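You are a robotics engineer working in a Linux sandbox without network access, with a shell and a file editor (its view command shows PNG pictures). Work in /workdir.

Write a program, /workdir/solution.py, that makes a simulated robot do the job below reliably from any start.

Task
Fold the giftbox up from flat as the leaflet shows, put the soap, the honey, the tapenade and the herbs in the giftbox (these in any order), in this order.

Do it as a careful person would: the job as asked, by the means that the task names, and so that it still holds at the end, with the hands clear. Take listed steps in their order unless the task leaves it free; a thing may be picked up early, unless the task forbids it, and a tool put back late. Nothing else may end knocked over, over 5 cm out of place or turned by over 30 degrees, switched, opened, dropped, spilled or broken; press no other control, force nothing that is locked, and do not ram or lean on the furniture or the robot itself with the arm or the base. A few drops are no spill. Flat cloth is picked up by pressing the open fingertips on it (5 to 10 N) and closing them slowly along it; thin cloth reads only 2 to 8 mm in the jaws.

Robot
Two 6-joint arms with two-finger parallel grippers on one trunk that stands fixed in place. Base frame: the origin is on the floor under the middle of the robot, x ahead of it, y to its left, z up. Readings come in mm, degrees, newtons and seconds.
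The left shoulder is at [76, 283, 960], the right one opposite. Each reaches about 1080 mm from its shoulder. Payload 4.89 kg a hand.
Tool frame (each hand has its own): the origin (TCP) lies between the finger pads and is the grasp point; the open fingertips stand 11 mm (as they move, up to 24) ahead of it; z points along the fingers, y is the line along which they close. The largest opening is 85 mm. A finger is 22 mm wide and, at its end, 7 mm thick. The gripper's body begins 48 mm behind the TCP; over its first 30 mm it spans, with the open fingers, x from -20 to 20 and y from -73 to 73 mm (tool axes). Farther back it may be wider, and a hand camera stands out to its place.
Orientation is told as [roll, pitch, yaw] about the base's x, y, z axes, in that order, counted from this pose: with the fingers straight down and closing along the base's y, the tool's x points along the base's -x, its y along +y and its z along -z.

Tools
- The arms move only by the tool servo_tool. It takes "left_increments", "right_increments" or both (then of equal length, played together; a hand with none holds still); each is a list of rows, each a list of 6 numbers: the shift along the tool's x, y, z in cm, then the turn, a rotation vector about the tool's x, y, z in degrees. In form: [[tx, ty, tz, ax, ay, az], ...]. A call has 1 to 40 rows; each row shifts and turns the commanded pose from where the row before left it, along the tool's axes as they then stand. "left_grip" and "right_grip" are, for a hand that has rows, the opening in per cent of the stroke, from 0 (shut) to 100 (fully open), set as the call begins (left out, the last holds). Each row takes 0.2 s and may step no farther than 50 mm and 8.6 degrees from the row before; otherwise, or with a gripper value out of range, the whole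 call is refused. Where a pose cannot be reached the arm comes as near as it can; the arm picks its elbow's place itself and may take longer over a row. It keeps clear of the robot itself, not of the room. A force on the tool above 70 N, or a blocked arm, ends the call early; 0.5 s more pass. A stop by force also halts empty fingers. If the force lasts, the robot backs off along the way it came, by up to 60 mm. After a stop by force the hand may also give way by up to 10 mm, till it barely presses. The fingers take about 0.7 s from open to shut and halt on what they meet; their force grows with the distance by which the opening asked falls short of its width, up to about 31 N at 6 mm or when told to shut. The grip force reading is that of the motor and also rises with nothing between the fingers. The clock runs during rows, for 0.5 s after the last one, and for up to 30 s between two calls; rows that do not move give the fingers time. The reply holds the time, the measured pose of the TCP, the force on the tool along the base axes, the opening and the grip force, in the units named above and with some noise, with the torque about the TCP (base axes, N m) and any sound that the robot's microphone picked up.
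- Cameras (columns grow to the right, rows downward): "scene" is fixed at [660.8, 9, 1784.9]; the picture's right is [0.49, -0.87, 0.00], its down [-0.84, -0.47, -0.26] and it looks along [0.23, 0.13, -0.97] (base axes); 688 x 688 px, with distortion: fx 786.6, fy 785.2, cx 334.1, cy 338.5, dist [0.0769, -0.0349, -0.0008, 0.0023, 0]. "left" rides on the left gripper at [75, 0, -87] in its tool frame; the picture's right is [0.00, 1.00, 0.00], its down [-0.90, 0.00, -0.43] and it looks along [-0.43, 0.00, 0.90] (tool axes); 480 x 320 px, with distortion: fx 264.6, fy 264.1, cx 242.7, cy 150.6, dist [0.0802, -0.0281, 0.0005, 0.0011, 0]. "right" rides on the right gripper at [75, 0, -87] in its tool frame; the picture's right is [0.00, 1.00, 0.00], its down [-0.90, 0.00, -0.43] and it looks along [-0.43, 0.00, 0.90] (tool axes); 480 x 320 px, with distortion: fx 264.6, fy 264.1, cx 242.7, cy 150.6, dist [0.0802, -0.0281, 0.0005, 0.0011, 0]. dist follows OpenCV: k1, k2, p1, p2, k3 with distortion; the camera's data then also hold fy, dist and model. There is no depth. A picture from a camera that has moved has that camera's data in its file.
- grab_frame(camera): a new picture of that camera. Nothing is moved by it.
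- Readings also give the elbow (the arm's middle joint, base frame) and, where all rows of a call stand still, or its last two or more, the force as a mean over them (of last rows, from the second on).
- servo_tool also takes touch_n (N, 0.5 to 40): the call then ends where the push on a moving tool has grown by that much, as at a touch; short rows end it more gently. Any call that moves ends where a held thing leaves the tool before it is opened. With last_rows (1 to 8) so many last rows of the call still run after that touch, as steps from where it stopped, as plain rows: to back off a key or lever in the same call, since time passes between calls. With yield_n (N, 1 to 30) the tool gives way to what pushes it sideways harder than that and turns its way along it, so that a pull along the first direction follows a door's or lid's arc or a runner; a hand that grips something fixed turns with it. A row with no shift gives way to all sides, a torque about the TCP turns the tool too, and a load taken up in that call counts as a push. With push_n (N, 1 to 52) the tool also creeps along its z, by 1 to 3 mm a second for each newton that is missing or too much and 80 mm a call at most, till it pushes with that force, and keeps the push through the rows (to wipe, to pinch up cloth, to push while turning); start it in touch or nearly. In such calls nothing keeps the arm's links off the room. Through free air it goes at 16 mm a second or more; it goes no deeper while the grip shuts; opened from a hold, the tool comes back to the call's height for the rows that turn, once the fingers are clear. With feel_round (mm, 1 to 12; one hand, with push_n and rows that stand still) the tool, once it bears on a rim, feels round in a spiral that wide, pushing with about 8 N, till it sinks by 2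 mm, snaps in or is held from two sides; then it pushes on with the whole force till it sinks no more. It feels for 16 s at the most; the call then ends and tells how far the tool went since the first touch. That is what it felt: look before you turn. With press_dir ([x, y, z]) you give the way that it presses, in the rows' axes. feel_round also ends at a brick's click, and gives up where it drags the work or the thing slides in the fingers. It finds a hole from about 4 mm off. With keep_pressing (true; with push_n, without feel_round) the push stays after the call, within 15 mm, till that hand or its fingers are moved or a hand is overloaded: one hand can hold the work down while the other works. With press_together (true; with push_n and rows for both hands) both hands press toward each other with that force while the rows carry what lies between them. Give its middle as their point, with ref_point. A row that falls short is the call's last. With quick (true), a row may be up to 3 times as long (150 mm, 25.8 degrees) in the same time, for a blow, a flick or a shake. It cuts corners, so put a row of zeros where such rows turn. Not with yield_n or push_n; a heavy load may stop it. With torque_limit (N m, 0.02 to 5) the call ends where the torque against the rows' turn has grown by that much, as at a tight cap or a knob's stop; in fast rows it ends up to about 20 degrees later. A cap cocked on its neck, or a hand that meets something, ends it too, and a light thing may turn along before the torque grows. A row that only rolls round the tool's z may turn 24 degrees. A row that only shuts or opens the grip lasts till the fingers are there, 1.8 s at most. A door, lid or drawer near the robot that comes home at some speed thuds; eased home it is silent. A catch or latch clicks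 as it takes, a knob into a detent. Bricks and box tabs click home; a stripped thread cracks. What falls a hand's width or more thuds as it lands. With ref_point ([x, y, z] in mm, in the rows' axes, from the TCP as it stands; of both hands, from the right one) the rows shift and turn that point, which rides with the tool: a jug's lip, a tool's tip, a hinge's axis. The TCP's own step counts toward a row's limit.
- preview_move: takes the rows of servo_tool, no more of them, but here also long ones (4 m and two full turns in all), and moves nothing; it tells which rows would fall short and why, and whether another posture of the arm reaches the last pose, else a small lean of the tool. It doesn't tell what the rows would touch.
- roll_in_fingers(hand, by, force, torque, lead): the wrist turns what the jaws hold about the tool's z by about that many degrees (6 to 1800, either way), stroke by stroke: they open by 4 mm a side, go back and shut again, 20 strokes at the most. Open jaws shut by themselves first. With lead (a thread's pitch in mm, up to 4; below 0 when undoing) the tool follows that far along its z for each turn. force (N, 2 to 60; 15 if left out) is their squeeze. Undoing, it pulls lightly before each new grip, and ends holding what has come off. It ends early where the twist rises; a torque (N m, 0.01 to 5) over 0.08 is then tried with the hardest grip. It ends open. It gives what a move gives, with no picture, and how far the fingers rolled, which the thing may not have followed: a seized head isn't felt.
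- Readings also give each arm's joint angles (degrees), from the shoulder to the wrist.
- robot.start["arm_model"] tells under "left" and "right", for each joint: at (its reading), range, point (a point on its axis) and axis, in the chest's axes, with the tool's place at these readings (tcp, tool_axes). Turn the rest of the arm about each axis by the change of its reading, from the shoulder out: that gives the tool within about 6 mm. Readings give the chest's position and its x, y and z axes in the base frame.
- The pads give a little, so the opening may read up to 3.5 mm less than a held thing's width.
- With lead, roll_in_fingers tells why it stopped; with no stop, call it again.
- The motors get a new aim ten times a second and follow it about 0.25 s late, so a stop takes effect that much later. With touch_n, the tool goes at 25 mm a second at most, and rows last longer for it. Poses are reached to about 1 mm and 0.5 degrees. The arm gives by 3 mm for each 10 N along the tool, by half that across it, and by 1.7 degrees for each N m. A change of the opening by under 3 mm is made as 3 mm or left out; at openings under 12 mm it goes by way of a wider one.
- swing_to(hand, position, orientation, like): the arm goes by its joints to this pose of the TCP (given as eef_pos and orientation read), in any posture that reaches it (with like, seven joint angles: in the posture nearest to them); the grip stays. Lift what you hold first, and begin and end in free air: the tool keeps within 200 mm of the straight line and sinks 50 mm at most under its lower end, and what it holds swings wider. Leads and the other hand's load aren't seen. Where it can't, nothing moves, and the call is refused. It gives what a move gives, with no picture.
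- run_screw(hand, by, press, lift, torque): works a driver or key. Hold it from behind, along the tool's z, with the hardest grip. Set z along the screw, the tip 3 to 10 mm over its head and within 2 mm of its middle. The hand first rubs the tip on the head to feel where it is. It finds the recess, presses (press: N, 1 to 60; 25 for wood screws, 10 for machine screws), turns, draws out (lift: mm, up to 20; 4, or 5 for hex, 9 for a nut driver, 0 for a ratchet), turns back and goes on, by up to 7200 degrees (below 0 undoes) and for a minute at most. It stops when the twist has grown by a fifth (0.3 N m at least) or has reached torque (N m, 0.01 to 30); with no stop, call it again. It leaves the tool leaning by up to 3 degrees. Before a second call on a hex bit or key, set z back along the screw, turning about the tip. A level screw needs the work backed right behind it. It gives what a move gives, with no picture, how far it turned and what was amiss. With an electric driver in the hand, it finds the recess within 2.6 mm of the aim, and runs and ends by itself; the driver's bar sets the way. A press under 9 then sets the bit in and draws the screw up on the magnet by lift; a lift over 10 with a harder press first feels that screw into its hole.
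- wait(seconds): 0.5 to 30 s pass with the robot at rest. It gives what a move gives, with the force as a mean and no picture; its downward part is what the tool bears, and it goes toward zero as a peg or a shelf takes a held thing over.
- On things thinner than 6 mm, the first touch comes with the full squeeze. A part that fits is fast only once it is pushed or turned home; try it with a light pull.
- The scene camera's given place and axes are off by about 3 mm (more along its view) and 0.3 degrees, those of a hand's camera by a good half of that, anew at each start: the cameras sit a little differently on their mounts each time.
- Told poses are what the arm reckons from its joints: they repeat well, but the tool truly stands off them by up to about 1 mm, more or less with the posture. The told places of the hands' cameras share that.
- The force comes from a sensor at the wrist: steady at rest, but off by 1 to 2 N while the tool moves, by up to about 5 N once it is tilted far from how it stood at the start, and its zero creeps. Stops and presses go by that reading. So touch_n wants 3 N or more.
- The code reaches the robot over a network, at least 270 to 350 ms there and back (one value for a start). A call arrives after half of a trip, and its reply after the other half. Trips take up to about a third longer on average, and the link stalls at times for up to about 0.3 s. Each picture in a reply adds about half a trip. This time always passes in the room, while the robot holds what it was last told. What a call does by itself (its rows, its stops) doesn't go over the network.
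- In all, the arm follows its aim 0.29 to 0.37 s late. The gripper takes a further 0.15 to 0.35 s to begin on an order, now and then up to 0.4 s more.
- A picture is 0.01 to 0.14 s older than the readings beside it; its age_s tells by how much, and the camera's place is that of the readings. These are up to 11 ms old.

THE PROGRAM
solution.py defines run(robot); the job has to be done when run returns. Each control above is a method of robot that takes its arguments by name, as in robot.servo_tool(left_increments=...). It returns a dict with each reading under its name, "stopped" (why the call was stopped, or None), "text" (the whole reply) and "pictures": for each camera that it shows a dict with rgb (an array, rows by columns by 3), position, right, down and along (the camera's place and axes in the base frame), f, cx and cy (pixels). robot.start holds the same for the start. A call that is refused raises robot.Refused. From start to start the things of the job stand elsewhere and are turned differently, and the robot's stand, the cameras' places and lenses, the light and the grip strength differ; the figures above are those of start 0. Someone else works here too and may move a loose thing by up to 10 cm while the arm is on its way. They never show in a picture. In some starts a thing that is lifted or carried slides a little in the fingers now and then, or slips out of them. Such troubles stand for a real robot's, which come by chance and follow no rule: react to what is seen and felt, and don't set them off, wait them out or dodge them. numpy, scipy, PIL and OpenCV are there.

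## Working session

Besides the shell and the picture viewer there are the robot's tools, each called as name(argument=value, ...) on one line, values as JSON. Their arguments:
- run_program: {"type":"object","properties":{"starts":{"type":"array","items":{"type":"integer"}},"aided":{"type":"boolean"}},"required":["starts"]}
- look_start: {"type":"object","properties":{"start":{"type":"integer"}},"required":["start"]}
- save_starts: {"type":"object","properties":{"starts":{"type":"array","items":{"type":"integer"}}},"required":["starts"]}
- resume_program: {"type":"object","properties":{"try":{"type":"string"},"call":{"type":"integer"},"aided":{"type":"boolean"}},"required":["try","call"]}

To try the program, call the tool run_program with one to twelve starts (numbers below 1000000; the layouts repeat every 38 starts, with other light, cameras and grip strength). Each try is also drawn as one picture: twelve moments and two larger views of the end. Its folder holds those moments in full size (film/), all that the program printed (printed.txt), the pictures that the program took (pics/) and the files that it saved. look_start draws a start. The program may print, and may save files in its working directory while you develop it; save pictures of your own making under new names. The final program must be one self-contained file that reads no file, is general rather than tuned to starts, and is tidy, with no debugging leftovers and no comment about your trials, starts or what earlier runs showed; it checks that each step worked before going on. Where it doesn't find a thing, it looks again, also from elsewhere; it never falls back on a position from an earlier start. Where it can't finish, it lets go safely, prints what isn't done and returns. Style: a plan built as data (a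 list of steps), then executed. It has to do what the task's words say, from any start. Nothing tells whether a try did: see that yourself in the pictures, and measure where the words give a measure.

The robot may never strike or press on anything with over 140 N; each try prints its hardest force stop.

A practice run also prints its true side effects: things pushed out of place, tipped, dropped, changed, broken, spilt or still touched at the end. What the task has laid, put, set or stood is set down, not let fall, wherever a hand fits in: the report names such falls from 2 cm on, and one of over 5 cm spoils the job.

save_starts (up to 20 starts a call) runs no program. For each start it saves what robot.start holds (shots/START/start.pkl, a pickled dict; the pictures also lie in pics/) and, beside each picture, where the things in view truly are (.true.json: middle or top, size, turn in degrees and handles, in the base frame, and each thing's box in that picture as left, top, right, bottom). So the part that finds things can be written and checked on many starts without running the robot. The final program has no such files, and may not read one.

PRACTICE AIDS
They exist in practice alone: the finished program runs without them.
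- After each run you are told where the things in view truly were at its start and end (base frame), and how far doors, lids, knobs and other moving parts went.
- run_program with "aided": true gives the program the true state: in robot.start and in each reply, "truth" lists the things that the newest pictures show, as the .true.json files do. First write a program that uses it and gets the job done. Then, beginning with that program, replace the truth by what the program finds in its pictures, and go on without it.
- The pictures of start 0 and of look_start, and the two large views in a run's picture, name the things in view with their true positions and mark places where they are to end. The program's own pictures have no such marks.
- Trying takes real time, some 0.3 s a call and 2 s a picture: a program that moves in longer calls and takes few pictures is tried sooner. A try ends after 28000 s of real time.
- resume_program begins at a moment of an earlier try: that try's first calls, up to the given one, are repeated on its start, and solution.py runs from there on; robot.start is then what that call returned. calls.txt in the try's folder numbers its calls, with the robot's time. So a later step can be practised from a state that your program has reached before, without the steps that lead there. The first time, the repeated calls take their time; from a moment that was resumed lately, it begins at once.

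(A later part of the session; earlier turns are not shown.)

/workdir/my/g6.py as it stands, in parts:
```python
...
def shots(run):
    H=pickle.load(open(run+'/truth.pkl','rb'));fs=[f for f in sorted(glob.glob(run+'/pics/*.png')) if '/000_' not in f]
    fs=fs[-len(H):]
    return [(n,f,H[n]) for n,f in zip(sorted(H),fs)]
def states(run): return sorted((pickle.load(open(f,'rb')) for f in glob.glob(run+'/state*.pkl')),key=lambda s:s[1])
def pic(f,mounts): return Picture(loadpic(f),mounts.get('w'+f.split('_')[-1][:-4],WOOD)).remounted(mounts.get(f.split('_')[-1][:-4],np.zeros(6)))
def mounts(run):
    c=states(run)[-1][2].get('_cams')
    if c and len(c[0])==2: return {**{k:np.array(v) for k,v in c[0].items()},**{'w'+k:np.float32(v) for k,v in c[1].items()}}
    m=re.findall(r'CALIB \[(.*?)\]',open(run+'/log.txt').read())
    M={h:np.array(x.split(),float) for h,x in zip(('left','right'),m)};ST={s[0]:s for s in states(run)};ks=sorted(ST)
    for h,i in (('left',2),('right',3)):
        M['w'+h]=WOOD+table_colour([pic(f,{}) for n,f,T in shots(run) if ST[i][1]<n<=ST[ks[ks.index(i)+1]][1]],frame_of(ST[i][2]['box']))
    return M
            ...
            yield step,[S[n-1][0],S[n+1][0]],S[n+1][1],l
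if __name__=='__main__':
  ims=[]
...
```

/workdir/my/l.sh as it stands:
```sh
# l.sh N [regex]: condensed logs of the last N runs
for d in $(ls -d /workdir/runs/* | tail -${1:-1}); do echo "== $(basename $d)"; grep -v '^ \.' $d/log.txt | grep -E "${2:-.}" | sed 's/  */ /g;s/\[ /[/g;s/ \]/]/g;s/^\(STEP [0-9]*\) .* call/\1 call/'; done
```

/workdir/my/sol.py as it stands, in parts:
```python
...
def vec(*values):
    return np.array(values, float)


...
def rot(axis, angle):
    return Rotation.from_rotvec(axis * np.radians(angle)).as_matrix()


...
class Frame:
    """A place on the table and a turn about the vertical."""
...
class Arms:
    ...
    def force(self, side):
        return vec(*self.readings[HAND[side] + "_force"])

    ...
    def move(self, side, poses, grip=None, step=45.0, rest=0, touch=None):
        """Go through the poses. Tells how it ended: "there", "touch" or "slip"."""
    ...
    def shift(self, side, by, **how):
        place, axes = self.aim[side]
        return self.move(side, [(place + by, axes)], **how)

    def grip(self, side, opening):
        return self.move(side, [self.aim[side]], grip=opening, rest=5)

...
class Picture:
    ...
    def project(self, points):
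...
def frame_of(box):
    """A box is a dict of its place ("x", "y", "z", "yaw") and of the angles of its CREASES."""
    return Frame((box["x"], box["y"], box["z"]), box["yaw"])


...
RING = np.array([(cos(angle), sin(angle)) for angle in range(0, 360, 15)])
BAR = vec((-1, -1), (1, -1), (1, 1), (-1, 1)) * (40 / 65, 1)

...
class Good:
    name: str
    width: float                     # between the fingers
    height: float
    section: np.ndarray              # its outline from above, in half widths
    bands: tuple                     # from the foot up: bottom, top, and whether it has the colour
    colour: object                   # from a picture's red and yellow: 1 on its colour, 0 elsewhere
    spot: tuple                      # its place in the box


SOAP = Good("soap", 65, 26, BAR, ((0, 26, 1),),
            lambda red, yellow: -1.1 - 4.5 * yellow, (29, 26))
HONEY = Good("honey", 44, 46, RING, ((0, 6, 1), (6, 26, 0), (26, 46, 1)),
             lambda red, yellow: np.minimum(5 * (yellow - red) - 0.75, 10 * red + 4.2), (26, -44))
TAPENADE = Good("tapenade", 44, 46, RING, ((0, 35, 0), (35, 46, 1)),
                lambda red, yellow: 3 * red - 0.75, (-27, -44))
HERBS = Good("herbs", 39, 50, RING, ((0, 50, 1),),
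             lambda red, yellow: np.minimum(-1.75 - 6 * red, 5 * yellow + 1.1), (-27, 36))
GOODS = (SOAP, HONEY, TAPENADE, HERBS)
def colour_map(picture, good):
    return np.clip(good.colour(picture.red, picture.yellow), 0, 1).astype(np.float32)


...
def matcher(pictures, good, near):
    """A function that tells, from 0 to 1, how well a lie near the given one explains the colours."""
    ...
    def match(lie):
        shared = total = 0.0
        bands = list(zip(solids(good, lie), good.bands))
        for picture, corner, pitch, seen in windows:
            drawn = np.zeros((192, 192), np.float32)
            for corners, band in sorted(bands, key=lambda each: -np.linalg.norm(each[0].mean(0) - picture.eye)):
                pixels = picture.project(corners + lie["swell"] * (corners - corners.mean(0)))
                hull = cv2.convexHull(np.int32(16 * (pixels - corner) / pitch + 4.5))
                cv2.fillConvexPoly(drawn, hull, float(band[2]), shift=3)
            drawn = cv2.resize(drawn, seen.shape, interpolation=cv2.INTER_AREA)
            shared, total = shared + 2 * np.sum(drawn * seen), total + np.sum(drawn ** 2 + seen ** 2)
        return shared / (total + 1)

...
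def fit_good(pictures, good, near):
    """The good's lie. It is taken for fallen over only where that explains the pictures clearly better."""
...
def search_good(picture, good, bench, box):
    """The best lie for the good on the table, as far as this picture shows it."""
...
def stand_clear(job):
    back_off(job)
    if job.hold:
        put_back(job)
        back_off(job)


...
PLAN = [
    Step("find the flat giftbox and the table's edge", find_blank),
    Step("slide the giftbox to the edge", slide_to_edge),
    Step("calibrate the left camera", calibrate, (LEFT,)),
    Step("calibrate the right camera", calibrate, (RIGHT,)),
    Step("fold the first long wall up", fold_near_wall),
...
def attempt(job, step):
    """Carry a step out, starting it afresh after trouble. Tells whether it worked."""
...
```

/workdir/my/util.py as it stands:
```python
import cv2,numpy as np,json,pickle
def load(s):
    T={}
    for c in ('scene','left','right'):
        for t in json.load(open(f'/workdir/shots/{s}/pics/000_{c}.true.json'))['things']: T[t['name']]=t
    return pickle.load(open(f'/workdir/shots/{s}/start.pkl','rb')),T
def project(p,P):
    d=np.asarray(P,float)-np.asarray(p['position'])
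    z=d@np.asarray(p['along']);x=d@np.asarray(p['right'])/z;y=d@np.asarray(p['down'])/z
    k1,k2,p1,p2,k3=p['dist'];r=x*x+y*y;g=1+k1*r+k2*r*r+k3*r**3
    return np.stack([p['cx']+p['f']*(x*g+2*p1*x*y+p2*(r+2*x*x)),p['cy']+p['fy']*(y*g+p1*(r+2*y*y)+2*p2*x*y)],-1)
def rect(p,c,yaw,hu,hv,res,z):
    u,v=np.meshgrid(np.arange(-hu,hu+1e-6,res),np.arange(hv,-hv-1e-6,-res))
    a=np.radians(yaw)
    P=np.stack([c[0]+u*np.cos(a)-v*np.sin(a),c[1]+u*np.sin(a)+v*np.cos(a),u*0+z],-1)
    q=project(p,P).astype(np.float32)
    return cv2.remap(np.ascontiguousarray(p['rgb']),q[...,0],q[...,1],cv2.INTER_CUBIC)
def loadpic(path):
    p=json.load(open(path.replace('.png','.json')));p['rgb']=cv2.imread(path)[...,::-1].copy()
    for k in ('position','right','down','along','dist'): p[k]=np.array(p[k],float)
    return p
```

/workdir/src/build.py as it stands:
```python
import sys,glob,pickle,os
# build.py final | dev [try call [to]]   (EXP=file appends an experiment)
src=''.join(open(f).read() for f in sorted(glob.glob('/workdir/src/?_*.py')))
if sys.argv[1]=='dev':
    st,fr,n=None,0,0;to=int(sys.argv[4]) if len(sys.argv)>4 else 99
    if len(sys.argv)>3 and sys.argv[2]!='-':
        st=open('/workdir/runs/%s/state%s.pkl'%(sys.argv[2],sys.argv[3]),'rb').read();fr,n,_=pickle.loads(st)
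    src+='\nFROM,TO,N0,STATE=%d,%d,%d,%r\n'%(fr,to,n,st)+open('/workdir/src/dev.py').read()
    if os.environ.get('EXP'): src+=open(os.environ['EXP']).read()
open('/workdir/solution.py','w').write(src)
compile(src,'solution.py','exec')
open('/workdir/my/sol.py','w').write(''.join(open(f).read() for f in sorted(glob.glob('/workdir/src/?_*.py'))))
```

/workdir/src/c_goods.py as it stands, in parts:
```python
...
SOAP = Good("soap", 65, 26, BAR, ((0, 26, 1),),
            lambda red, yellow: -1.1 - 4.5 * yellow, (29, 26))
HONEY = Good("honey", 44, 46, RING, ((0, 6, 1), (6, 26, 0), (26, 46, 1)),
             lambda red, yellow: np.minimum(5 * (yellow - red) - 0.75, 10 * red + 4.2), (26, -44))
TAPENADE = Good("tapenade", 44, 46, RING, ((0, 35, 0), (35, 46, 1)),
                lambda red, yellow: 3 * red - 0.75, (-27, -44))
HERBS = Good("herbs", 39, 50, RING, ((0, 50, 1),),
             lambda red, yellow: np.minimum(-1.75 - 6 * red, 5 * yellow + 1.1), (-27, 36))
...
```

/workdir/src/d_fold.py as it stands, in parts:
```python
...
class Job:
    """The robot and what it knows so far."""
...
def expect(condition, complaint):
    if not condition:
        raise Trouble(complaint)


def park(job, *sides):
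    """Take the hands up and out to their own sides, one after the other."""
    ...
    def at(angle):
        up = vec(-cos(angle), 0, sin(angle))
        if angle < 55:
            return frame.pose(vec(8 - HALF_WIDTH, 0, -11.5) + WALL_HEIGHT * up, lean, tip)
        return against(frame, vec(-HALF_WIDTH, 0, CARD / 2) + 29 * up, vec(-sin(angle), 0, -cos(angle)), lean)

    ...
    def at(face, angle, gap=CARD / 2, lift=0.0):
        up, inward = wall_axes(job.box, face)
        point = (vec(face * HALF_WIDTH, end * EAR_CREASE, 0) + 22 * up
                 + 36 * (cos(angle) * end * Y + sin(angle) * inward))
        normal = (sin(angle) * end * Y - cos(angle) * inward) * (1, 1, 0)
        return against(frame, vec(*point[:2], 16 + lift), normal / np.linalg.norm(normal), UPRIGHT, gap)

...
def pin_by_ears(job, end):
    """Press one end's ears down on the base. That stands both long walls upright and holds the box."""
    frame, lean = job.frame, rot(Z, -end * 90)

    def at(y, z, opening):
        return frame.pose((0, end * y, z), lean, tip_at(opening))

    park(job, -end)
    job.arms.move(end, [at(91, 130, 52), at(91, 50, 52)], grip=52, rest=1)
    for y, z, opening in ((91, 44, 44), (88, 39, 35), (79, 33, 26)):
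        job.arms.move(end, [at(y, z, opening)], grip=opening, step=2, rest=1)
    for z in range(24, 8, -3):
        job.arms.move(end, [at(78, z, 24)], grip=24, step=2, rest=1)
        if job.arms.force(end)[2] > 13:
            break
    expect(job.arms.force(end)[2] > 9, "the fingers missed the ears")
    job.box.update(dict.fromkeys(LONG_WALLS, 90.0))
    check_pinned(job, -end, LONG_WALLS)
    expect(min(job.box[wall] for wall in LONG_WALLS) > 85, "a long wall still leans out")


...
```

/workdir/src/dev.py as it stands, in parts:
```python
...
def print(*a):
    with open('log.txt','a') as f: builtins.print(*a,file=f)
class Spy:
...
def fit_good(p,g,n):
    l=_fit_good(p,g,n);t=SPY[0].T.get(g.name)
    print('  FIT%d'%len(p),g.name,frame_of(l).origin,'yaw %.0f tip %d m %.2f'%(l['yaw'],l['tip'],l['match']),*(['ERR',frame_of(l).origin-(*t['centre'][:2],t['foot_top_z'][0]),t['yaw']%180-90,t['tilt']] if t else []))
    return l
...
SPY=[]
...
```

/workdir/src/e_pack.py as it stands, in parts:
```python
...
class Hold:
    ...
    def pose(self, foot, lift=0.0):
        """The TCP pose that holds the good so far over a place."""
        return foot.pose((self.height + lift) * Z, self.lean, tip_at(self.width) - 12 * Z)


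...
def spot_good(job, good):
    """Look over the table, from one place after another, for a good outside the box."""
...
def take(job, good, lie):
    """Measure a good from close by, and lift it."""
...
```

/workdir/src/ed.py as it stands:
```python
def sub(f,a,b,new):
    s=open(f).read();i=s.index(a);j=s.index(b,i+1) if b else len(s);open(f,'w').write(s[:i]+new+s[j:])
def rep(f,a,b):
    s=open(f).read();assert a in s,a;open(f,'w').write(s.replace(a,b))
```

View /workdir/runs/044_start37/film.png

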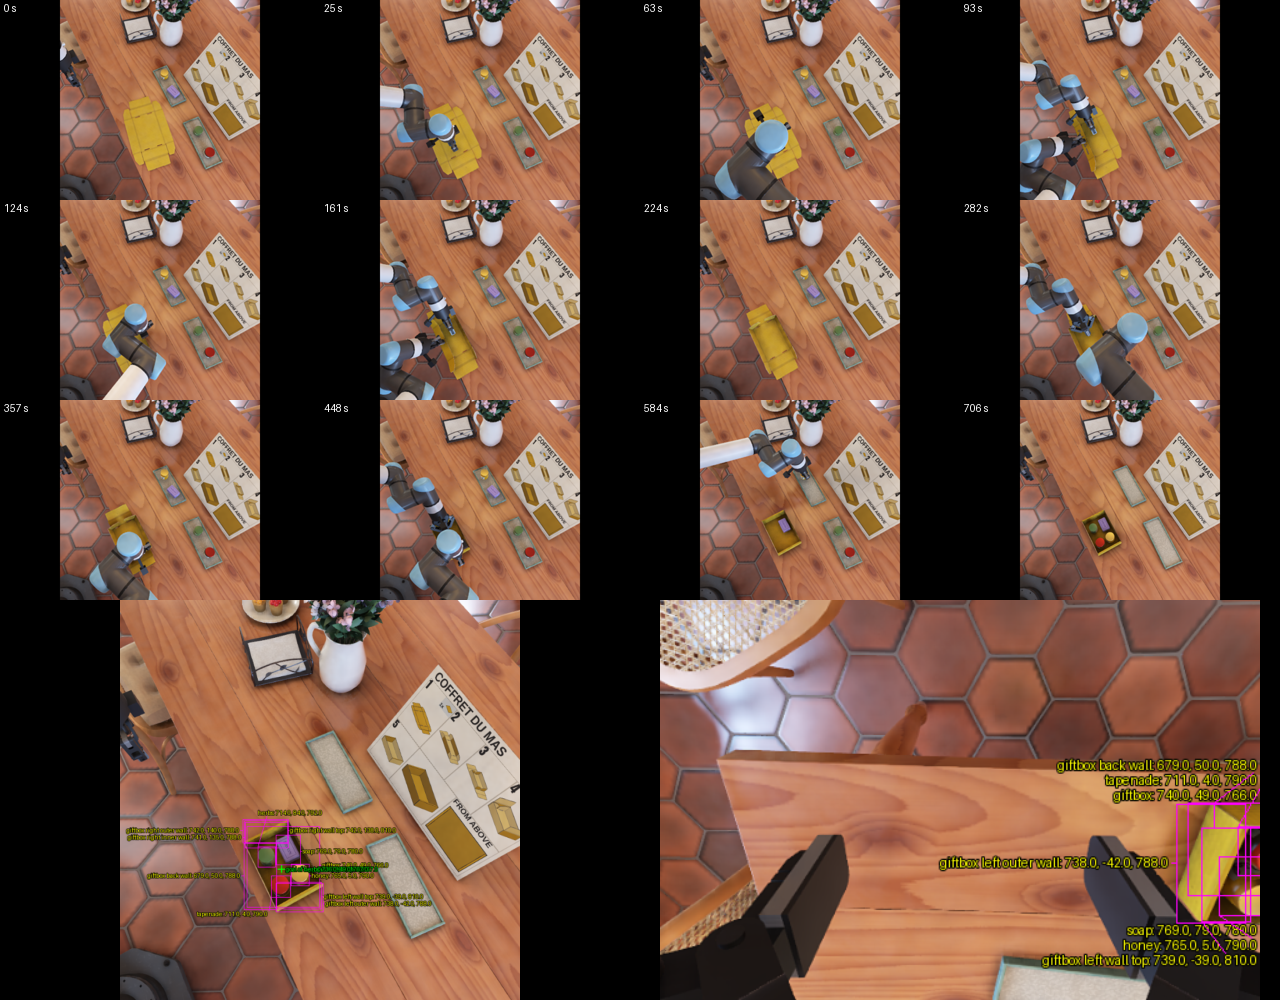

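View /workdir/my/leaf.png

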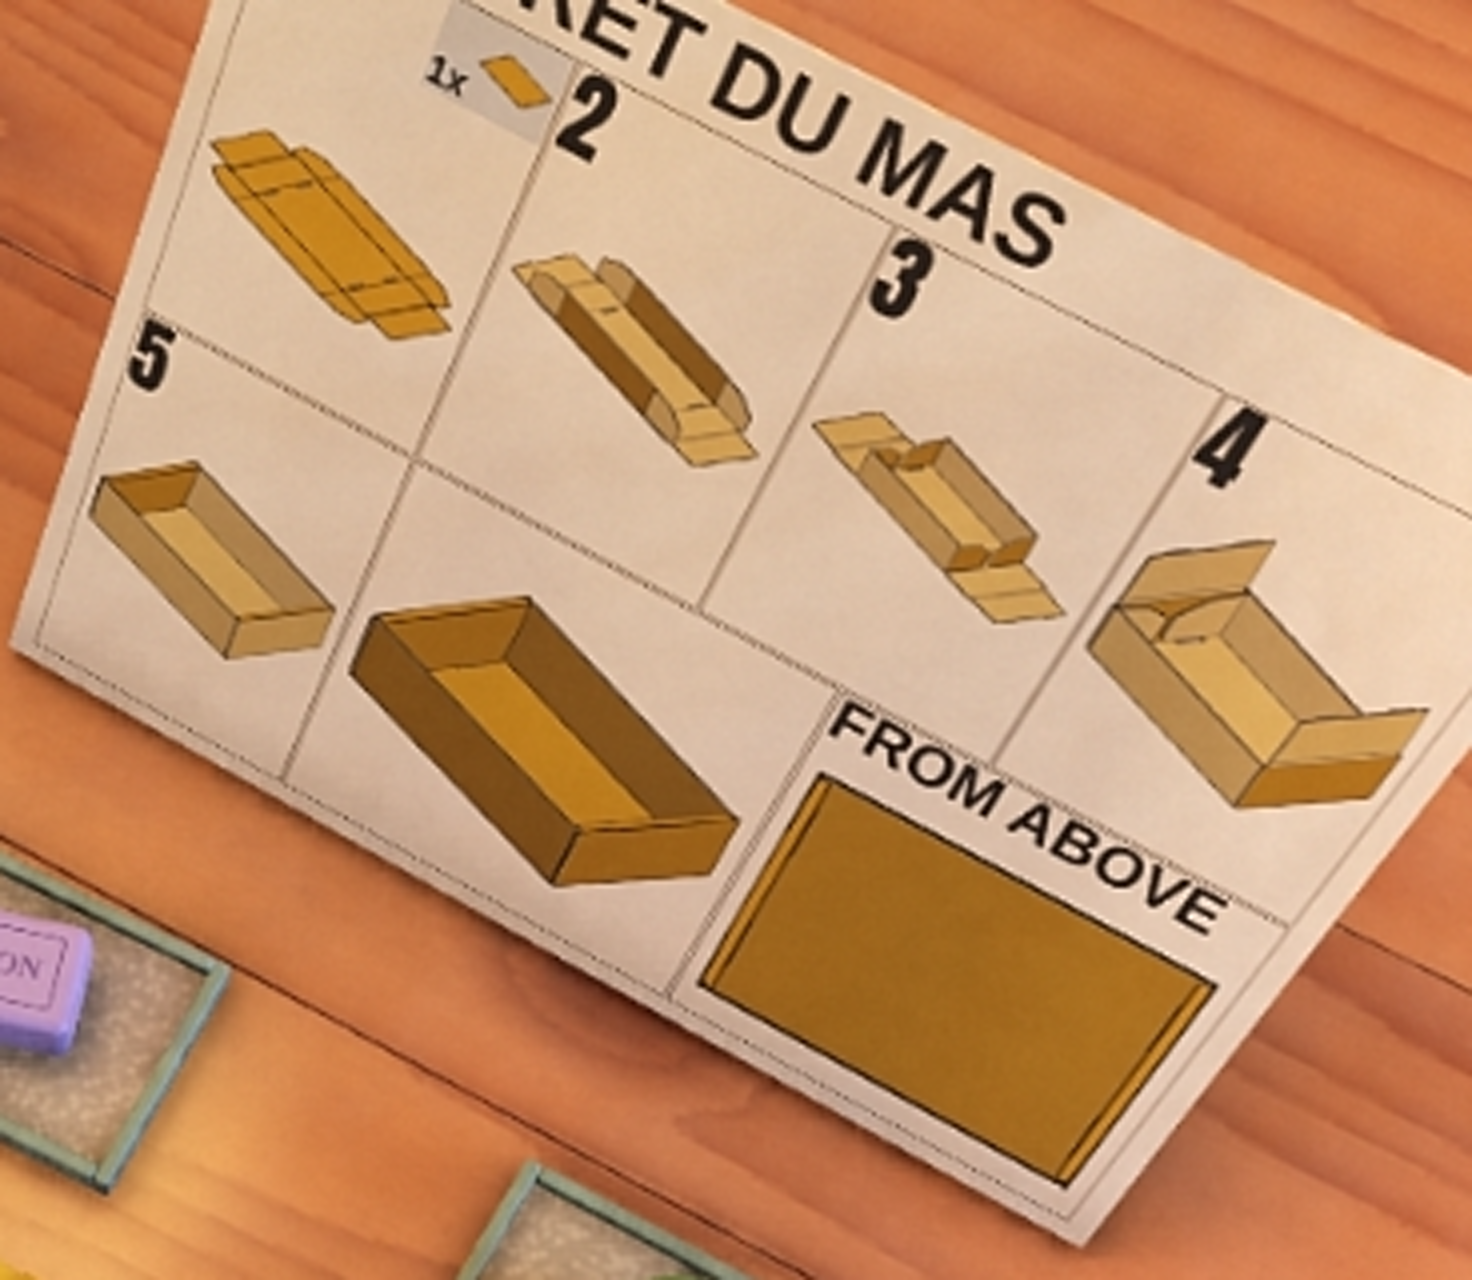

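```bash
cd /workdir/src && cat > /tmp/e.py <<'E'
from ed import *
rep('c_goods.py','(29, 26))','(26, 26))')
rep('d_fold.py','''        job.arms.move(end, [at(y, z, opening)], grip=opening, step=2, rest=1)
''','''        job.arms.move(end, [at(y, z, opening)], grip=opening, step=2, rest=1)
        expect(job.arms.force(end)[2] < 20, "something is in the way")
''')
E
PYTHONPATH=. python3 /tmp/e.py; cat > ../my/x4.py <<'E'

def run(robot):
    SPY.append(Spy(robot));job=Job(SPY[0])
    for good,dx,yaw in ((HONEY,-10,-30),(TAPENADE,-110,40),(HERBS,5,0)):
        take(job,good,spot_good(job,good));h=job.hold;job.hold=None
        f=Frame(h.source.origin+dx*X,yaw)
        job.arms.move(h.side,[f.pose((0,0,z),rot(Y,-62),(0,0,8)) for z in (90,46)])
        job.arms.grip(h.side,85);job.arms.shift(h.side,100*Z);park(job,h.side)
    for st in PLAN: attempt(job,st)
    stand_clear(job)
E
grep "STEP 16" ../runs/043_start30/log.txt; grep -h -A6 "STEP 11" ../runs/04[234]*/log.txt | grep -E "w (44|35|25|26)\." | sed 's/.*F \[\(.*\)\] w.*/\1/' | awk '{print $3}' | sort -n | tail -30 | tr '\n' ' '
```

```text
STEP 16 put the soap in the giftbox call 228 t 547.0
3.5 3.5 3.5 3.5 3.6 3.9 4. 4. 4.2 4.2 4.3 4.6 5.3 10.3 11.7 12.4 12.5 13.1 13.5 13.6 13.6 13.7 13.8 13.9 13.9 15.4 15.5 15.5 15.7 16.2 
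```

```bash
cd /workdir/src && EXP=/workdir/my/x4.py python3 build.py dev 043_start30 228
```

```text
(no output)
```

resume_program(try="043_start30", call=228, aided=true)

```text
start 30: the program ran to its end; ended at 1341 s after 413 calls; force stops 0; side effects: gift honey was dropped, not set down; honey was let fall 20 cm into its place; picture: runs/045_start30/film.png
truly, at the start (base frame, mm): giftbox middle [774.0, -14.0, 766.0], turned -101.0 degrees; soap middle [943.0, 158.0, 786.0], turned -76.0 degrees; giftbox inside top [778.0, -15.0, 767.0], turned -101.0 degrees; honey middle [945.0, 268.0, 796.0], turned -91.0 degrees; tapenade middle [936.0, -192.0, 796.0], turned -91.0 degrees; herbs middle [938.0, -82.0, 798.0], turned -91.0 degrees; giftbox left front ear middle [716.0, 114.0, 766.0], turned to 0.0 degrees (shut 90.0, open 0.0); giftbox right front ear middle [672.0, -112.0, 766.0], turned to 0.0 degrees (shut 90.0, open 0.0); giftbox left inner wall middle [805.0, 144.0, 766.0], turned to 0.0 degrees (shut 90.0, open 0.0); giftbox left wall top middle [800.0, 120.0, 766.0], turned to 0.0 degrees (shut 90.0, open 0.0); giftbox front wall middle [693.0, 1.0, 766.0], turned to 0.0 degrees (shut 90.0, open 0.0); giftbox right inner wall middle [743.0, -173.0, 766.0], turned to 0.0 degrees (shut 90.0, open 0.0); giftbox left outer wall middle [796.0, 96.0, 766.0], turned to 0.0 degrees (shut 90.0, open 0.0); giftbox right wall top middle [748.0, -149.0, 766.0], turned to 0.0 degrees (shut 90.0, open 0.0); giftbox right outer wall middle [753.0, -125.0, 766.0], turned to 0.0 degrees (shut 90.0, open 0.0)
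truly, at the end (base frame, mm): giftbox middle [693.0, 48.0, 766.0], turned 89.0 degrees; soap middle [721.0, 74.0, 780.0], turned -91.0 degrees; giftbox inside top [689.0, 48.0, 767.0], turned 89.0 degrees; honey middle [693.0, 328.0, 788.0], turned -122.0 degrees; tapenade middle [666.0, 5.0, 788.0], turned -91.0 degrees; herbs middle [932.0, -82.0, 792.0], turned -79.0 degrees; giftbox left wall top middle [691.0, -40.0, 810.0], turned to 89.1 degrees (shut 90.0, open 0.0); giftbox right wall top middle [695.0, 137.0, 810.0], turned to 88.5 degrees (shut 90.0, open 0.0); giftbox left back ear middle [657.0, -39.0, 786.0], turned to 89.5 degrees (shut 90.0, open 0.0); giftbox right back ear middle [661.0, 138.0, 786.0], turned to 89.5 degrees (shut 90.0, open 0.0); giftbox left outer wall middle [691.0, -43.0, 788.0], turned to 89.4 degrees (shut 90.0, open 0.0); giftbox right outer wall middle [695.0, 139.0, 788.0], turned to 89.4 degrees (shut 90.0, open 0.0); giftbox left inner wall middle [691.0, -38.0, 788.0], turned to 91.0 degrees (shut 90.0, open 0.0); giftbox right inner wall middle [695.0, 134.0, 788.0], turned to 90.6 degrees (shut 90.0, open 0.0); giftbox back wall middle [632.0, 50.0, 788.0], turned to 90.1 degrees (shut 90.0, open 0.0); giftbox front wall middle [755.0, 47.0, 788.0], turned to 89.4 degrees (shut 90.0, open 0.0)
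truly, parts that move: giftbox left front ear turns from 90 (shut) to 0 (open) degrees: 0 at the start, -9.8 to 157.2 on the way, 89.5 at the end; giftbox right front ear turns from 90 (shut) to 0 (open) degrees: 0 at the start, -9.8 to 155.4 on the way, 89.5 at the end; giftbox left inner wall turns from 90 (shut) to 0 (open) degrees: 0 at the start, 0 to 93.8 on the way, 91 at the end; giftbox left wall top turns from 90 (shut) to 0 (open) degrees: 0 at the start, 0 to 104.1 on the way, 89.1 at the end; giftbox front wall turns from 90 (shut) to 0 (open) degrees: 0 at the start, 0 to 142.5 on the way, 89.4 at the end; giftbox right inner wall turns from 90 (shut) to 0 (open) degrees: 0 at the start, 0 to 104.8 on the way, 90.6 at the end; giftbox left outer wall turns from 90 (shut) to 0 (open) degrees: 0 at the start, 0 to 90.6 on the way, 89.4 at the end; giftbox right wall top turns from 90 (shut) to 0 (open) degrees: 0 at the start, 0 to 103.3 on the way, 88.5 at the end
```

```bash
cd /workdir/my; sh l.sh 1 'STEP|FIT2|FIT1.* m 0.[6-9]|TROUBLE|TEXT|INSIDE' | cut -c1-150
```

```text
== 045_start30
 FIT1 honey [943.4 267.1 777.6] yaw 0 tip 0 m 0.91 ERR [-1.6 -0.9 4.6] -1.0 0
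 FIT1 honey [1076.4 -48.9 777.6] yaw -208 tip 90 m 0.67 ERR [131.4 -316.9 4.6] -1.0 0
 FIT2 honey [944.7 269.3 773.1] yaw 0 tip 0 m 0.96 ERR [-0.3 1.3 0.1] -1.0 0
 FIT1 tapenade [933.8 -190.8 777.6] yaw 0 tip 0 m 0.90 ERR [-2.2 1.2 4.6] -1.0 0
 FIT2 tapenade [935.8 -192. 773.1] yaw 0 tip 0 m 0.99 ERR [-0.2 -0. 0.1] -1.0 0
 FIT1 herbs [937.4 -82.3 777.6] yaw 0 tip 0 m 0.87 ERR [-0.6 -0.3 4.6] -1.0 0
 FIT2 herbs [937.7 -81.5 774.6] yaw 0 tip 0 m 0.93 ERR [-0.3 0.5 1.6] -1.0 0
STEP 16 call 274 t 640.4
 FIT1 soap [938.8 159.8 777.6] yaw 11 tip 0 m 0.97 ERR [-4.2 1.8 4.6] 14.0 0
 FIT1 soap [1093.2 447.9 777.6] yaw 76 tip 0 m 0.83 ERR [150.2 289.9 4.6] 14.0 0
 FIT2 soap [942.2 158.5 772.1] yaw 14 tip 0 m 0.98 ERR [-0.8 0.5 -0.9] 14.0 0
 INSIDE 1.00 0.04 0.00 0.00
STEP 17 call 298 t 683.3
 FIT1 honey [924.6 283.3 777.6] yaw 0 tip 0 m 0.83 ERR [-14.4 -1.7 13.6] -35.0 90
 FIT1 honey [1074.9 -46.8 777.6] yaw -196 tip 90 m 0.67 ERR [135.9 -331.8 13.6] -35.0 90
 FIT2 honey [940.3 286.6 759.6] yaw 0 tip 0 m 0.86 ERR [1.3 1.6 -4.4] -35.0 90
 TROUBLE Trouble('the fingers missed the honey')
STEP 17 call 314 t 714.5
 FIT1 honey [925.1 282.8 777.6] yaw 0 tip 0 m 0.83 ERR [-12.9 -1.2 13.6] -35.0 90
 FIT1 honey [1074.4 -48.8 777.6] yaw -206 tip 90 m 0.68 ERR [136.4 -332.8 13.6] -35.0 90
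 FIT2 honey [939.8 286.1 759.6] yaw 0 tip 0 m 0.86 ERR [1.8 2.1 -4.4] -35.0 90
 TROUBLE Trouble('the fingers missed the honey')
STEP 17 call 330 t 748.1
 FIT1 honey [922.6 283.3 777.6] yaw 0 tip 0 m 0.83 ERR [-15.4 -1.7 13.6] -35.0 90
 FIT1 honey [1075.4 -48.4 777.6] yaw -205 tip 90 m 0.67 ERR [137.4 -333.4 13.6] -35.0 90
 FIT2 honey [939.3 286.1 758.6] yaw 0 tip 0 m 0.86 ERR [1.3 1.1 -5.4] -35.0 90
 TROUBLE Trouble('the honey is not where it was')
STEP 17 call 341 t 768.3
 FIT1 honey [923.6 283.3 777.6] yaw 0 tip 0 m 0.83 ERR [-14.4 -1.7 13.6] -35.0 90
 FIT1 honey [1075.9 -47.9 777.6] yaw -204 tip 90 m 0.67 ERR [137.9 -332.9 13.6] -35.0 90
 FIT2 honey [937.4 287. 761.6] yaw 0 tip 0 m 0.86 ERR [-0.6 2. -2.4] -35.0 90
 TROUBLE Trouble('the fingers missed the honey')
STEP 18 call 351 t 787.2
 TEXT 356 ['heard: thud']
 FIT1 tapenade [781.5 -222. 777.6] yaw 38 tip 90 m 0.88 ERR [-38.5 -20. 16.6] 41.0 90
 FIT2 tapenade [819.4 -202.2 763.6] yaw -140 tip 90 m 0.97 ERR [-0.6 -0.2 2.6] 41.0 90
 INSIDE 1.00 0.01 0.38 0.00
 INSIDE 1.00 0.04 0.37 0.00
 TROUBLE Trouble('the tapenade is not to be seen in the giftbox')
STEP 18 call 389 t 861.2
 INSIDE 1.00 0.05 0.40 0.00
 INSIDE 1.00 0.05 0.38 0.00
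 TROUBLE Trouble('the tapenade is not to be seen in the giftbox')
STEP 18 call 428 t 935.4
 INSIDE 1.00 0.08 0.38 0.00
 INSIDE 1.00 0.06 0.37 0.00
 TROUBLE Trouble('the tapenade is not to be seen in the giftbox')
STEP 18 call 467 t 1009.4
 INSIDE 1.00 0.04 0.40 0.00
 INSIDE 1.00 0.08 0.38 0.00
 TROUBLE Trouble('the tapenade is not to be seen in the giftbox')
STEP 19 call 501 t 1072.6
 FIT1 herbs [920.3 -85.9 777.6] yaw 0 tip 0 m 0.60 ERR [-9.7 0.1 8.6] 2.0 90
 FIT1 herbs [909.4 -79.4 777.6] yaw -78 tip 90 m 0.66 ERR [-20.6 6.6 8.6] 2.0 90
 FIT1 herbs [914.4 -70.5 777.6] yaw -129 tip 90 m 0.72 ERR [-15.6 15.5 8.6] 2.0 90
 FIT2 herbs [911.8 -85.7 772.6] yaw -79 tip 90 m 0.88 ERR [-18.2 0.3 3.6] 2.0 90
 TROUBLE Trouble('the fingers missed the herbs')
STEP 19 call 528 t 1127.2
 FIT1 herbs [920.4 -83.5 777.6] yaw 0 tip 0 m 0.61 ERR [-11.6 -1.5 8.6] 11.0 90
 FIT1 herbs [912.9 -87.9 777.6] yaw -88 tip 90 m 0.66 ERR [-19.1 -5.9 8.6] 11.0 90
 FIT1 herbs [917.5 -67.5 777.6] yaw -130 tip 90 m 0.68 ERR [-14.5 14.5 8.6] 11.0 90
 FIT1 herbs [915.3 -71. 777.6] yaw -120 tip 90 m 0.68 ERR [-16.7 11. 8.6] 11.0 90
 FIT1 herbs [914.5 -80. 777.6] yaw -103 tip 90 m 0.65 ERR [-17.5 2. 8.6] 11.0 90
 FIT1 herbs [915. -79. 777.6] yaw -100 tip 90 m 0.68 ERR [-17. 3. 8.6] 11.0 90
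 INSIDE 1.00 0.05 0.39 0.00
 INSIDE 1.00 0.09 0.38 0.00
 TROUBLE Trouble('the herbs is not to be seen in the giftbox')
STEP 19 call 567 t 1200.7
 FIT1 herbs [920.4 -84. 777.6] yaw 0 tip 0 m 0.61 ERR [-11.6 -2. 8.6] 11.0 90
 FIT1 herbs [912.9 -86.9 777.6] yaw -80 tip 90 m 0.67 ERR [-19.1 -4.9 8.6] 11.0 90
 FIT1 herbs [920. -71.5 777.6] yaw -143 tip 90 m 0.68 ERR [-12. 10.5 8.6] 11.0 90
 FIT1 herbs [915.3 -71. 777.6] yaw -124 tip 90 m 0.68 ERR [-16.7 11. 8.6] 11.0 90
 FIT1 herbs [914.5 -79.5 777.6] yaw -103 tip 90 m 0.64 ERR [-17.5 2.5 8.6] 11.0 90
 FIT1 herbs [914.5 -80. 777.6] yaw -102 tip 90 m 0.67 ERR [-17.5 2. 8.6] 11.0 90
 INSIDE 1.00 0.02 0.38 0.00
 INSIDE 1.00 0.05 0.38 0.00
 TROUBLE Trouble('the herbs is not to be seen in the giftbox')
STEP 19 call 606 t 1275.1
 FIT1 herbs [919.9 -84. 777.6] yaw 0 tip 0 m 0.62 ERR [-12.1 -2. 8.6] 11.0 90
 FIT1 herbs [912.9 -86.9 777.6] yaw -84 tip 90 m 0.67 ERR [-19.1 -4.9 8.6] 11.0 90
 FIT1 herbs [918.5 -71.5 777.6] yaw -140 tip 90 m 0.68 ERR [-13.5 10.5 8.6] 11.0 90
 FIT1 herbs [915.3 -70.5 777.6] yaw -120 tip 90 m 0.69 ERR [-16.7 11.5 8.6] 11.0 90
 FIT1 herbs [914.5 -79. 777.6] yaw -102 tip 90 m 0.64 ERR [-17.5 3. 8.6] 11.0 90
 FIT1 herbs [915. -79. 777.6] yaw -100 tip 90 m 0.66 ERR [-17. 3. 8.6] 11.0 90
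 INSIDE 1.00 0.02 0.38 0.00
 INSIDE 1.00 0.05 0.37 0.00
 TROUBLE Trouble('the herbs is not to be seen in the giftbox')
```

```bash
cd /workdir; sed 's/  */ /g' runs/045_start30/log.txt | grep -E "^ \.(30[5-9]|310|34[6-9]|35[0-6]|52[0-4]) "; cd my; cat > i1.py <<'E'
from g6 import *
run='/workdir/runs/045_start30';M=mounts('/workdir/runs/043_start30');S={n:(f,T) for n,f,T in shots(run)}
print([n for n in S if 298<n<310 or 501<n<524 or 351<n<390])
rows=[]
for g,ns in ((HONEY,(302,304)),(HERBS,(517,519))):
    r=[]
    for n in ns:
        n=min(S,key=lambda k:abs(k-n));f,T=S[n];p=pic(f,M);c=p.project(np.array(T[g.name]['centre'])).astype(int);x0,y0=max(c[0]-60,0),max(c[1]-50,0)
        r+=[cv2.imread(f)[y0:y0+100,x0:x0+120],cv2.cvtColor(np.uint8(colour_map(p,g)*255),cv2.COLOR_GRAY2BGR)[y0:y0+100,x0:x0+120]]
    rows.append(np.hstack(r))
cv2.imwrite('v.jpg',cv2.resize(np.vstack(rows),None,fx=3,fy=3))
E
python3 i1.py
```

```text
 .305 l [940.1 286.3 853.8] F [-0.4 0.8 0.2] w 85.0 oF 0.3 
 .307 l [940.3 286.4 799. ] F [ 0.2 -0.1 1.4] w 85.0 oF 0.3 
 .308 l [940.4 286.4 799.5] F [ 0.1 -0.1 0.9] w 60.9 oF 0.1 
 .309 l [940.4 286.3 799.5] F [-0.2 -0.1 1. ] w 71.8 oF 0.1 
 .310 l [581. 399.8 998.4] F [ 0. -0.1 0.7] w 71.8 oF -0.5 
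 .346 l [879.4 233. 935.3] F [ 0.6 1. -0.7] w 85.0 oF -0.6 
 .348 l [937.3 287.3 855.9] F [-0.4 0. 0.3] w 85.0 oF -0.9 
 .350 l [937.5 287. 801.2] F [ 0.6 -0.2 0.7] w 85.0 oF -1.0 
 .351 l [937.5 286.9 801.7] F [ 0.2 -0.1 2.5] w 60.5 oF -0.9 
 .352 l [581.1 399.8 999.3] F [ 0.5 0.4 -0.8] w 60.5 oF -0.2 
 .353 r [ 814.1 -125.1 1027.7] F [ 0.4 -2.2 -1.1] w 84.7 oF -1.2 
 .355 r [ 580. -300.4 999.8] F [ 0.1 -0.6 -0.8] w 84.7 oF -1.0 
 .356 l [ 820.7 215.6 1028.8] F [ 0.2 1. -0.2] w 85.0 oF -0.2 
 .521 r [911. -85.4 804.3] F [ 0.9 -1.6 -0.7] w 85.0 oF 0.1 
 .522 r [910.9 -85.5 804.6] F [ 0.8 -1.5 -0.6] w 38.5 oF -0.3 
 .523 r [910.9 -85.5 804.6] F [ 0.9 -1.5 -0.6] w 48.6 oF -0.1 
 .524 r [ 579.1 -300.3 998.6] F [ 0.5 -0.2 -0.5] w 48.6 oF 0.2 
[300, 302, 304, 306, 354, 357, 360, 362, 364, 366, 372, 378, 380, 382, 384, 387, 389, 504, 507, 510, 513, 516, 518, 520]
```

View /workdir/my/v.jpg

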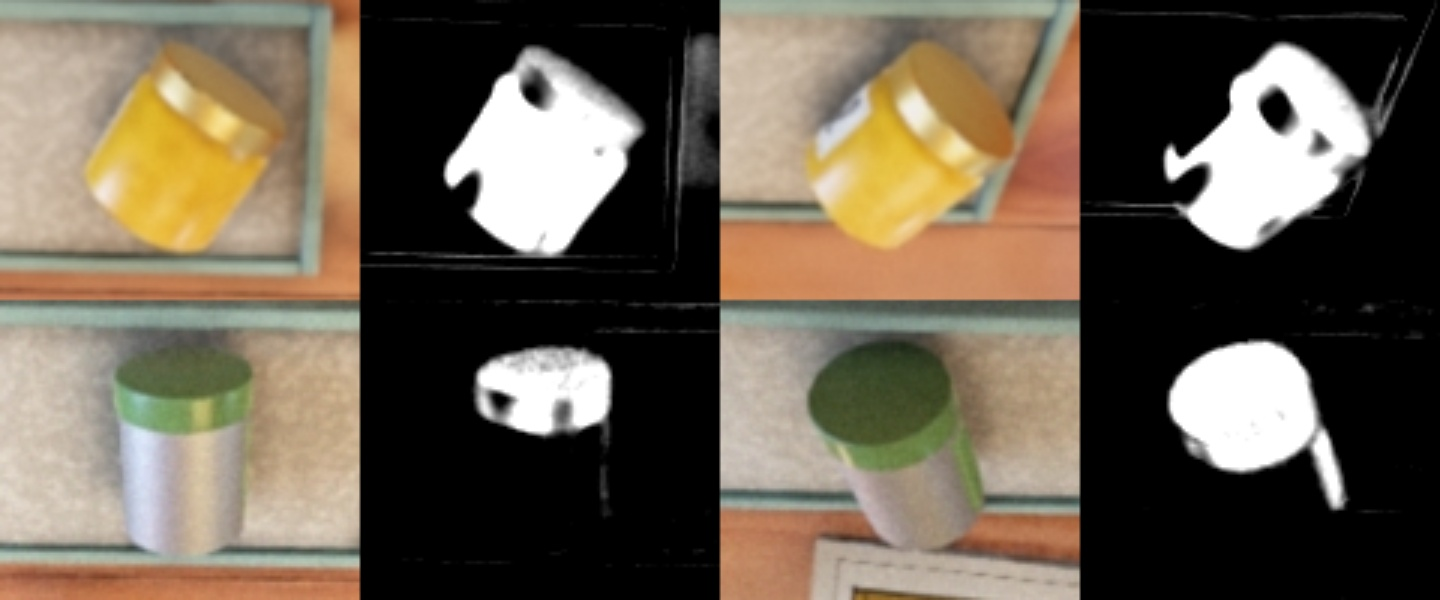

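```bash
cd /workdir/my; cat > i2.py <<'E'
import glob,re,numpy as np,collections
D=collections.defaultdict(list);G=collections.defaultdict(list);I=collections.defaultdict(list)
for f in sorted(glob.glob('/workdir/runs/0[34]*/log.txt')):
    if '045' in f: continue
    for l in open(f):
        if l.startswith('STEP'): nm=l.split()[4]
        m=re.search(r'FIT1 (\w+) \[(.*?)\].* tip (\d+) m (\S+) ERR \[(.*?)\]',l)
        if m:
            e=np.array(m[5].split(),float);p=np.array(m[2].split(),float)
            if np.linalg.norm(e)>40:
                if float(m[4])>.66: D[m[1]].append('%s(%d,%d)%s'%(m[4][1:],p[0],p[1],'L'*(m[3]!='0')))
            else: G[m[1]].append(float(m[4]))
        if 'INSIDE' in l:
            k=['soap','honey','tapenade','herbs'].index(nm)
            for j,v in enumerate(l.split()[1:]):
                if j>k: I[j].append(float(v))
for k in G: print(k,'true',min(G[k]),np.median(G[k]),'decoys',*D[k])
print({j:max(v) for j,v in I.items()})
E
python3 i2.py; python3 - <<'E'
import sys;sys.path.insert(0,'/workdir/my')
from g6 import *
run='/workdir/runs/045_start30';S={n:(f,T) for n,f,T in shots(run)}
n=min(k for k in S if k>274);m=min(k for k in S if k>351)
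cv2.imwrite('/workdir/my/v.jpg',np.hstack([cv2.imread(S[n][0]),cv2.imread(S[m][0])]))
E
```

```text
soap true 0.5 0.98 decoys .76(1150,544) .87(1099,509) .71(1071,245) .77(1149,496) .83(1154,460) .77(1153,450) .87(1138,453)L .78(982,412) .83(1100,500) .88(1154,458) .81(1143,461) .91(1140,552) .86(1097,559) .74(1094,463) .75(1148,444) .78(1154,453) .88(1086,455)L .72(1008,563) .82(1150,451) .83(1095,447)
honey true 0.9 0.94 decoys .69(824,268) .75(841,294)L .80(1152,-89)L .74(1141,-134)L .69(1132,-59)L .68(1128,-126)L .68(1133,-55)L .70(1118,-139)L .70(1093,-15)L .73(1144,-41)L .69(1141,-98)L .70(1129,-143)L .70(1069,-143)L .69(1120,-143)L .72(1133,-71)L .67(1076,-48)L .69(1122,-142)L
tapenade true 0.9 0.92 decoys
herbs true 0.74 0.9 decoys
{1: 0.27, 2: 0.0, 3: 0.02}
```

View /workdir/my/v.jpg

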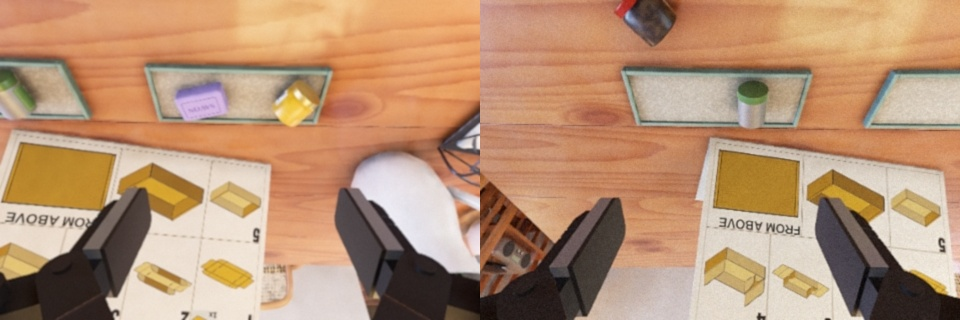

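```bash
cd /workdir/src && cp c_goods.py /tmp/c_goods_old.py && python3 build.py final && cp ../my/sol.py ../my/sol_old.py && cat > /tmp/e.py <<'E'
from ed import *
f='c_goods.py'
rep(f,'''BAR = vec(''','''PLAIN, COLOURED, LABELLED = (0, 0), (1, 0), (0, 1)   # a labelled band has the colour only part way round
BAR = vec(''')
rep(f,'# from the foot up: bottom, top, and whether it has the colour','# from the foot up: bottom, top and kind')
rep(f,'((0, 26, 1),)','((0, 26, COLOURED),)')
rep(f,'((0, 6, 1), (6, 26, 0), (26, 46, 1))','((0, 6, COLOURED), (6, 26, LABELLED), (26, 46, COLOURED))')
rep(f,'((0, 35, 0), (35, 46, 1))','((0, 35, PLAIN), (35, 46, COLOURED))')
rep(f,'((0, 50, 1),)','((0, 38, LABELLED), (38, 50, COLOURED))')
rep(f,'np.zeros((192, 192), np.float32)','np.zeros((192, 192, 2), np.float32)')
rep(f,'float(band[2])','band[2]')
rep(f,'''            drawn = cv2.resize(drawn, seen.shape, interpolation=cv2.INTER_AREA)
''','''            drawn, label = cv2.split(cv2.resize(drawn, seen.shape, interpolation=cv2.INTER_AREA))
            drawn += label * np.sum(label * seen) / (label.sum() + 1)
''')
E
PYTHONPATH=. python3 /tmp/e.py; python3 build.py final; cd ../my; cat > i3.py <<'E'
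from g6 import *
import sol,collections,time
def cases():
    for run in sorted(glob.glob('/workdir/runs/03[08]*')+glob.glob('/workdir/runs/04[235]*')):
        L=open(run+'/log.txt').read().splitlines()
        if not any('FIT2' in l for l in L): continue
        M=mounts(run.replace('045','043'));S={n:(f,T) for n,f,T in shots(run)}
        for i,l in enumerate(L):
            if 'FIT2' in l:
                n=int([x for x in L[:i] if x.startswith(' .')][-1].split()[0][1:]);g=[g for g in GOODS if g.name==l.split()[1]][0]
                k=max(k for k in S if k<n-1)
                st=states(run)[-1][2]
                yield run[14:],g,pic(S[k][0],M),[pic(S[k][0],M) for k in (n-1,n+1)],pic(S[n+3][0],M) if n+3 in S else None,S[n+1][1][g.name],Frame(*st['bench']),st['box']
if __name__=='__main__':
  R=collections.defaultdict(list)
  for run,g,p0,ps,p3,t,bench,box in cases():
    if g.name not in sys.argv[1:]: continue
    t0=time.time();l0=search_good(p0,g,bench,box);l=fit_good(ps,g,l0);e=frame_of(l).origin-(*t['centre'][:2],t['foot_top_z'][0])
    h=matcher([p3],g,l)(l) if p3 else 1
    if t['tilt']>20 or l['tip'] or np.abs(e).max()>4: print(run,g.name,'m1 %.2f tip %d m2 %.2f tip %d yaw %.0f true %.0f %d hover %.2f'%(l0['match'],l0['tip'],l['match'],l['tip'],(l['yaw']+90)%180-90,t['yaw']%180-90,t['tilt'],h),e,'%.1fs'%(time.time()-t0))
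    else: R[g.name].append([l0['match'],l['match'],h,*e])
  np.set_printoptions(precision=2)
  for k,v in R.items(): print(k,len(v),'min',np.min(v,0),'med',np.median(v,0),'max',np.max(v,0))
E
python3 i3.py honey herbs
```

```text
045_start30 honey m1 0.91 tip 90 m2 0.93 tip 90 yaw -34 true -35 90 hover 0.93 [1.4 0.7 7.6] 1.4s
045_start30 honey m1 0.91 tip 90 m2 0.93 tip 90 yaw -36 true -35 90 hover 0.92 [0.5 1.1 9.1] 1.6s
045_start30 honey m1 0.91 tip 90 m2 0.93 tip 90 yaw -32 true -35 90 hover 1.00 [-0.5  1.  10.1] 1.7s
045_start30 honey m1 0.91 tip 90 m2 0.93 tip 90 yaw -32 true -35 90 hover 0.92 [0.5 1.1 9.1] 1.4s
045_start30 herbs m1 0.87 tip 90 m2 0.95 tip 90 yaw 3 true 2 90 hover 0.98 [-0.1  1.   3.1] 1.2s
honey 22 min [ 0.91  0.91  0.96 -0.86 -0.95 -1.7 ] med [ 0.94  0.96  0.97  0.24  0.4  -0.34] max [0.96 0.97 0.98 1.82 1.57 0.86]
herbs 23 min [ 0.89  0.89  0.91 -1.69 -0.83 -0.8 ] med [0.94 0.94 0.95 0.2  0.42 0.43] max [0.97 0.96 0.97 1.13 2.25 1.86]
```

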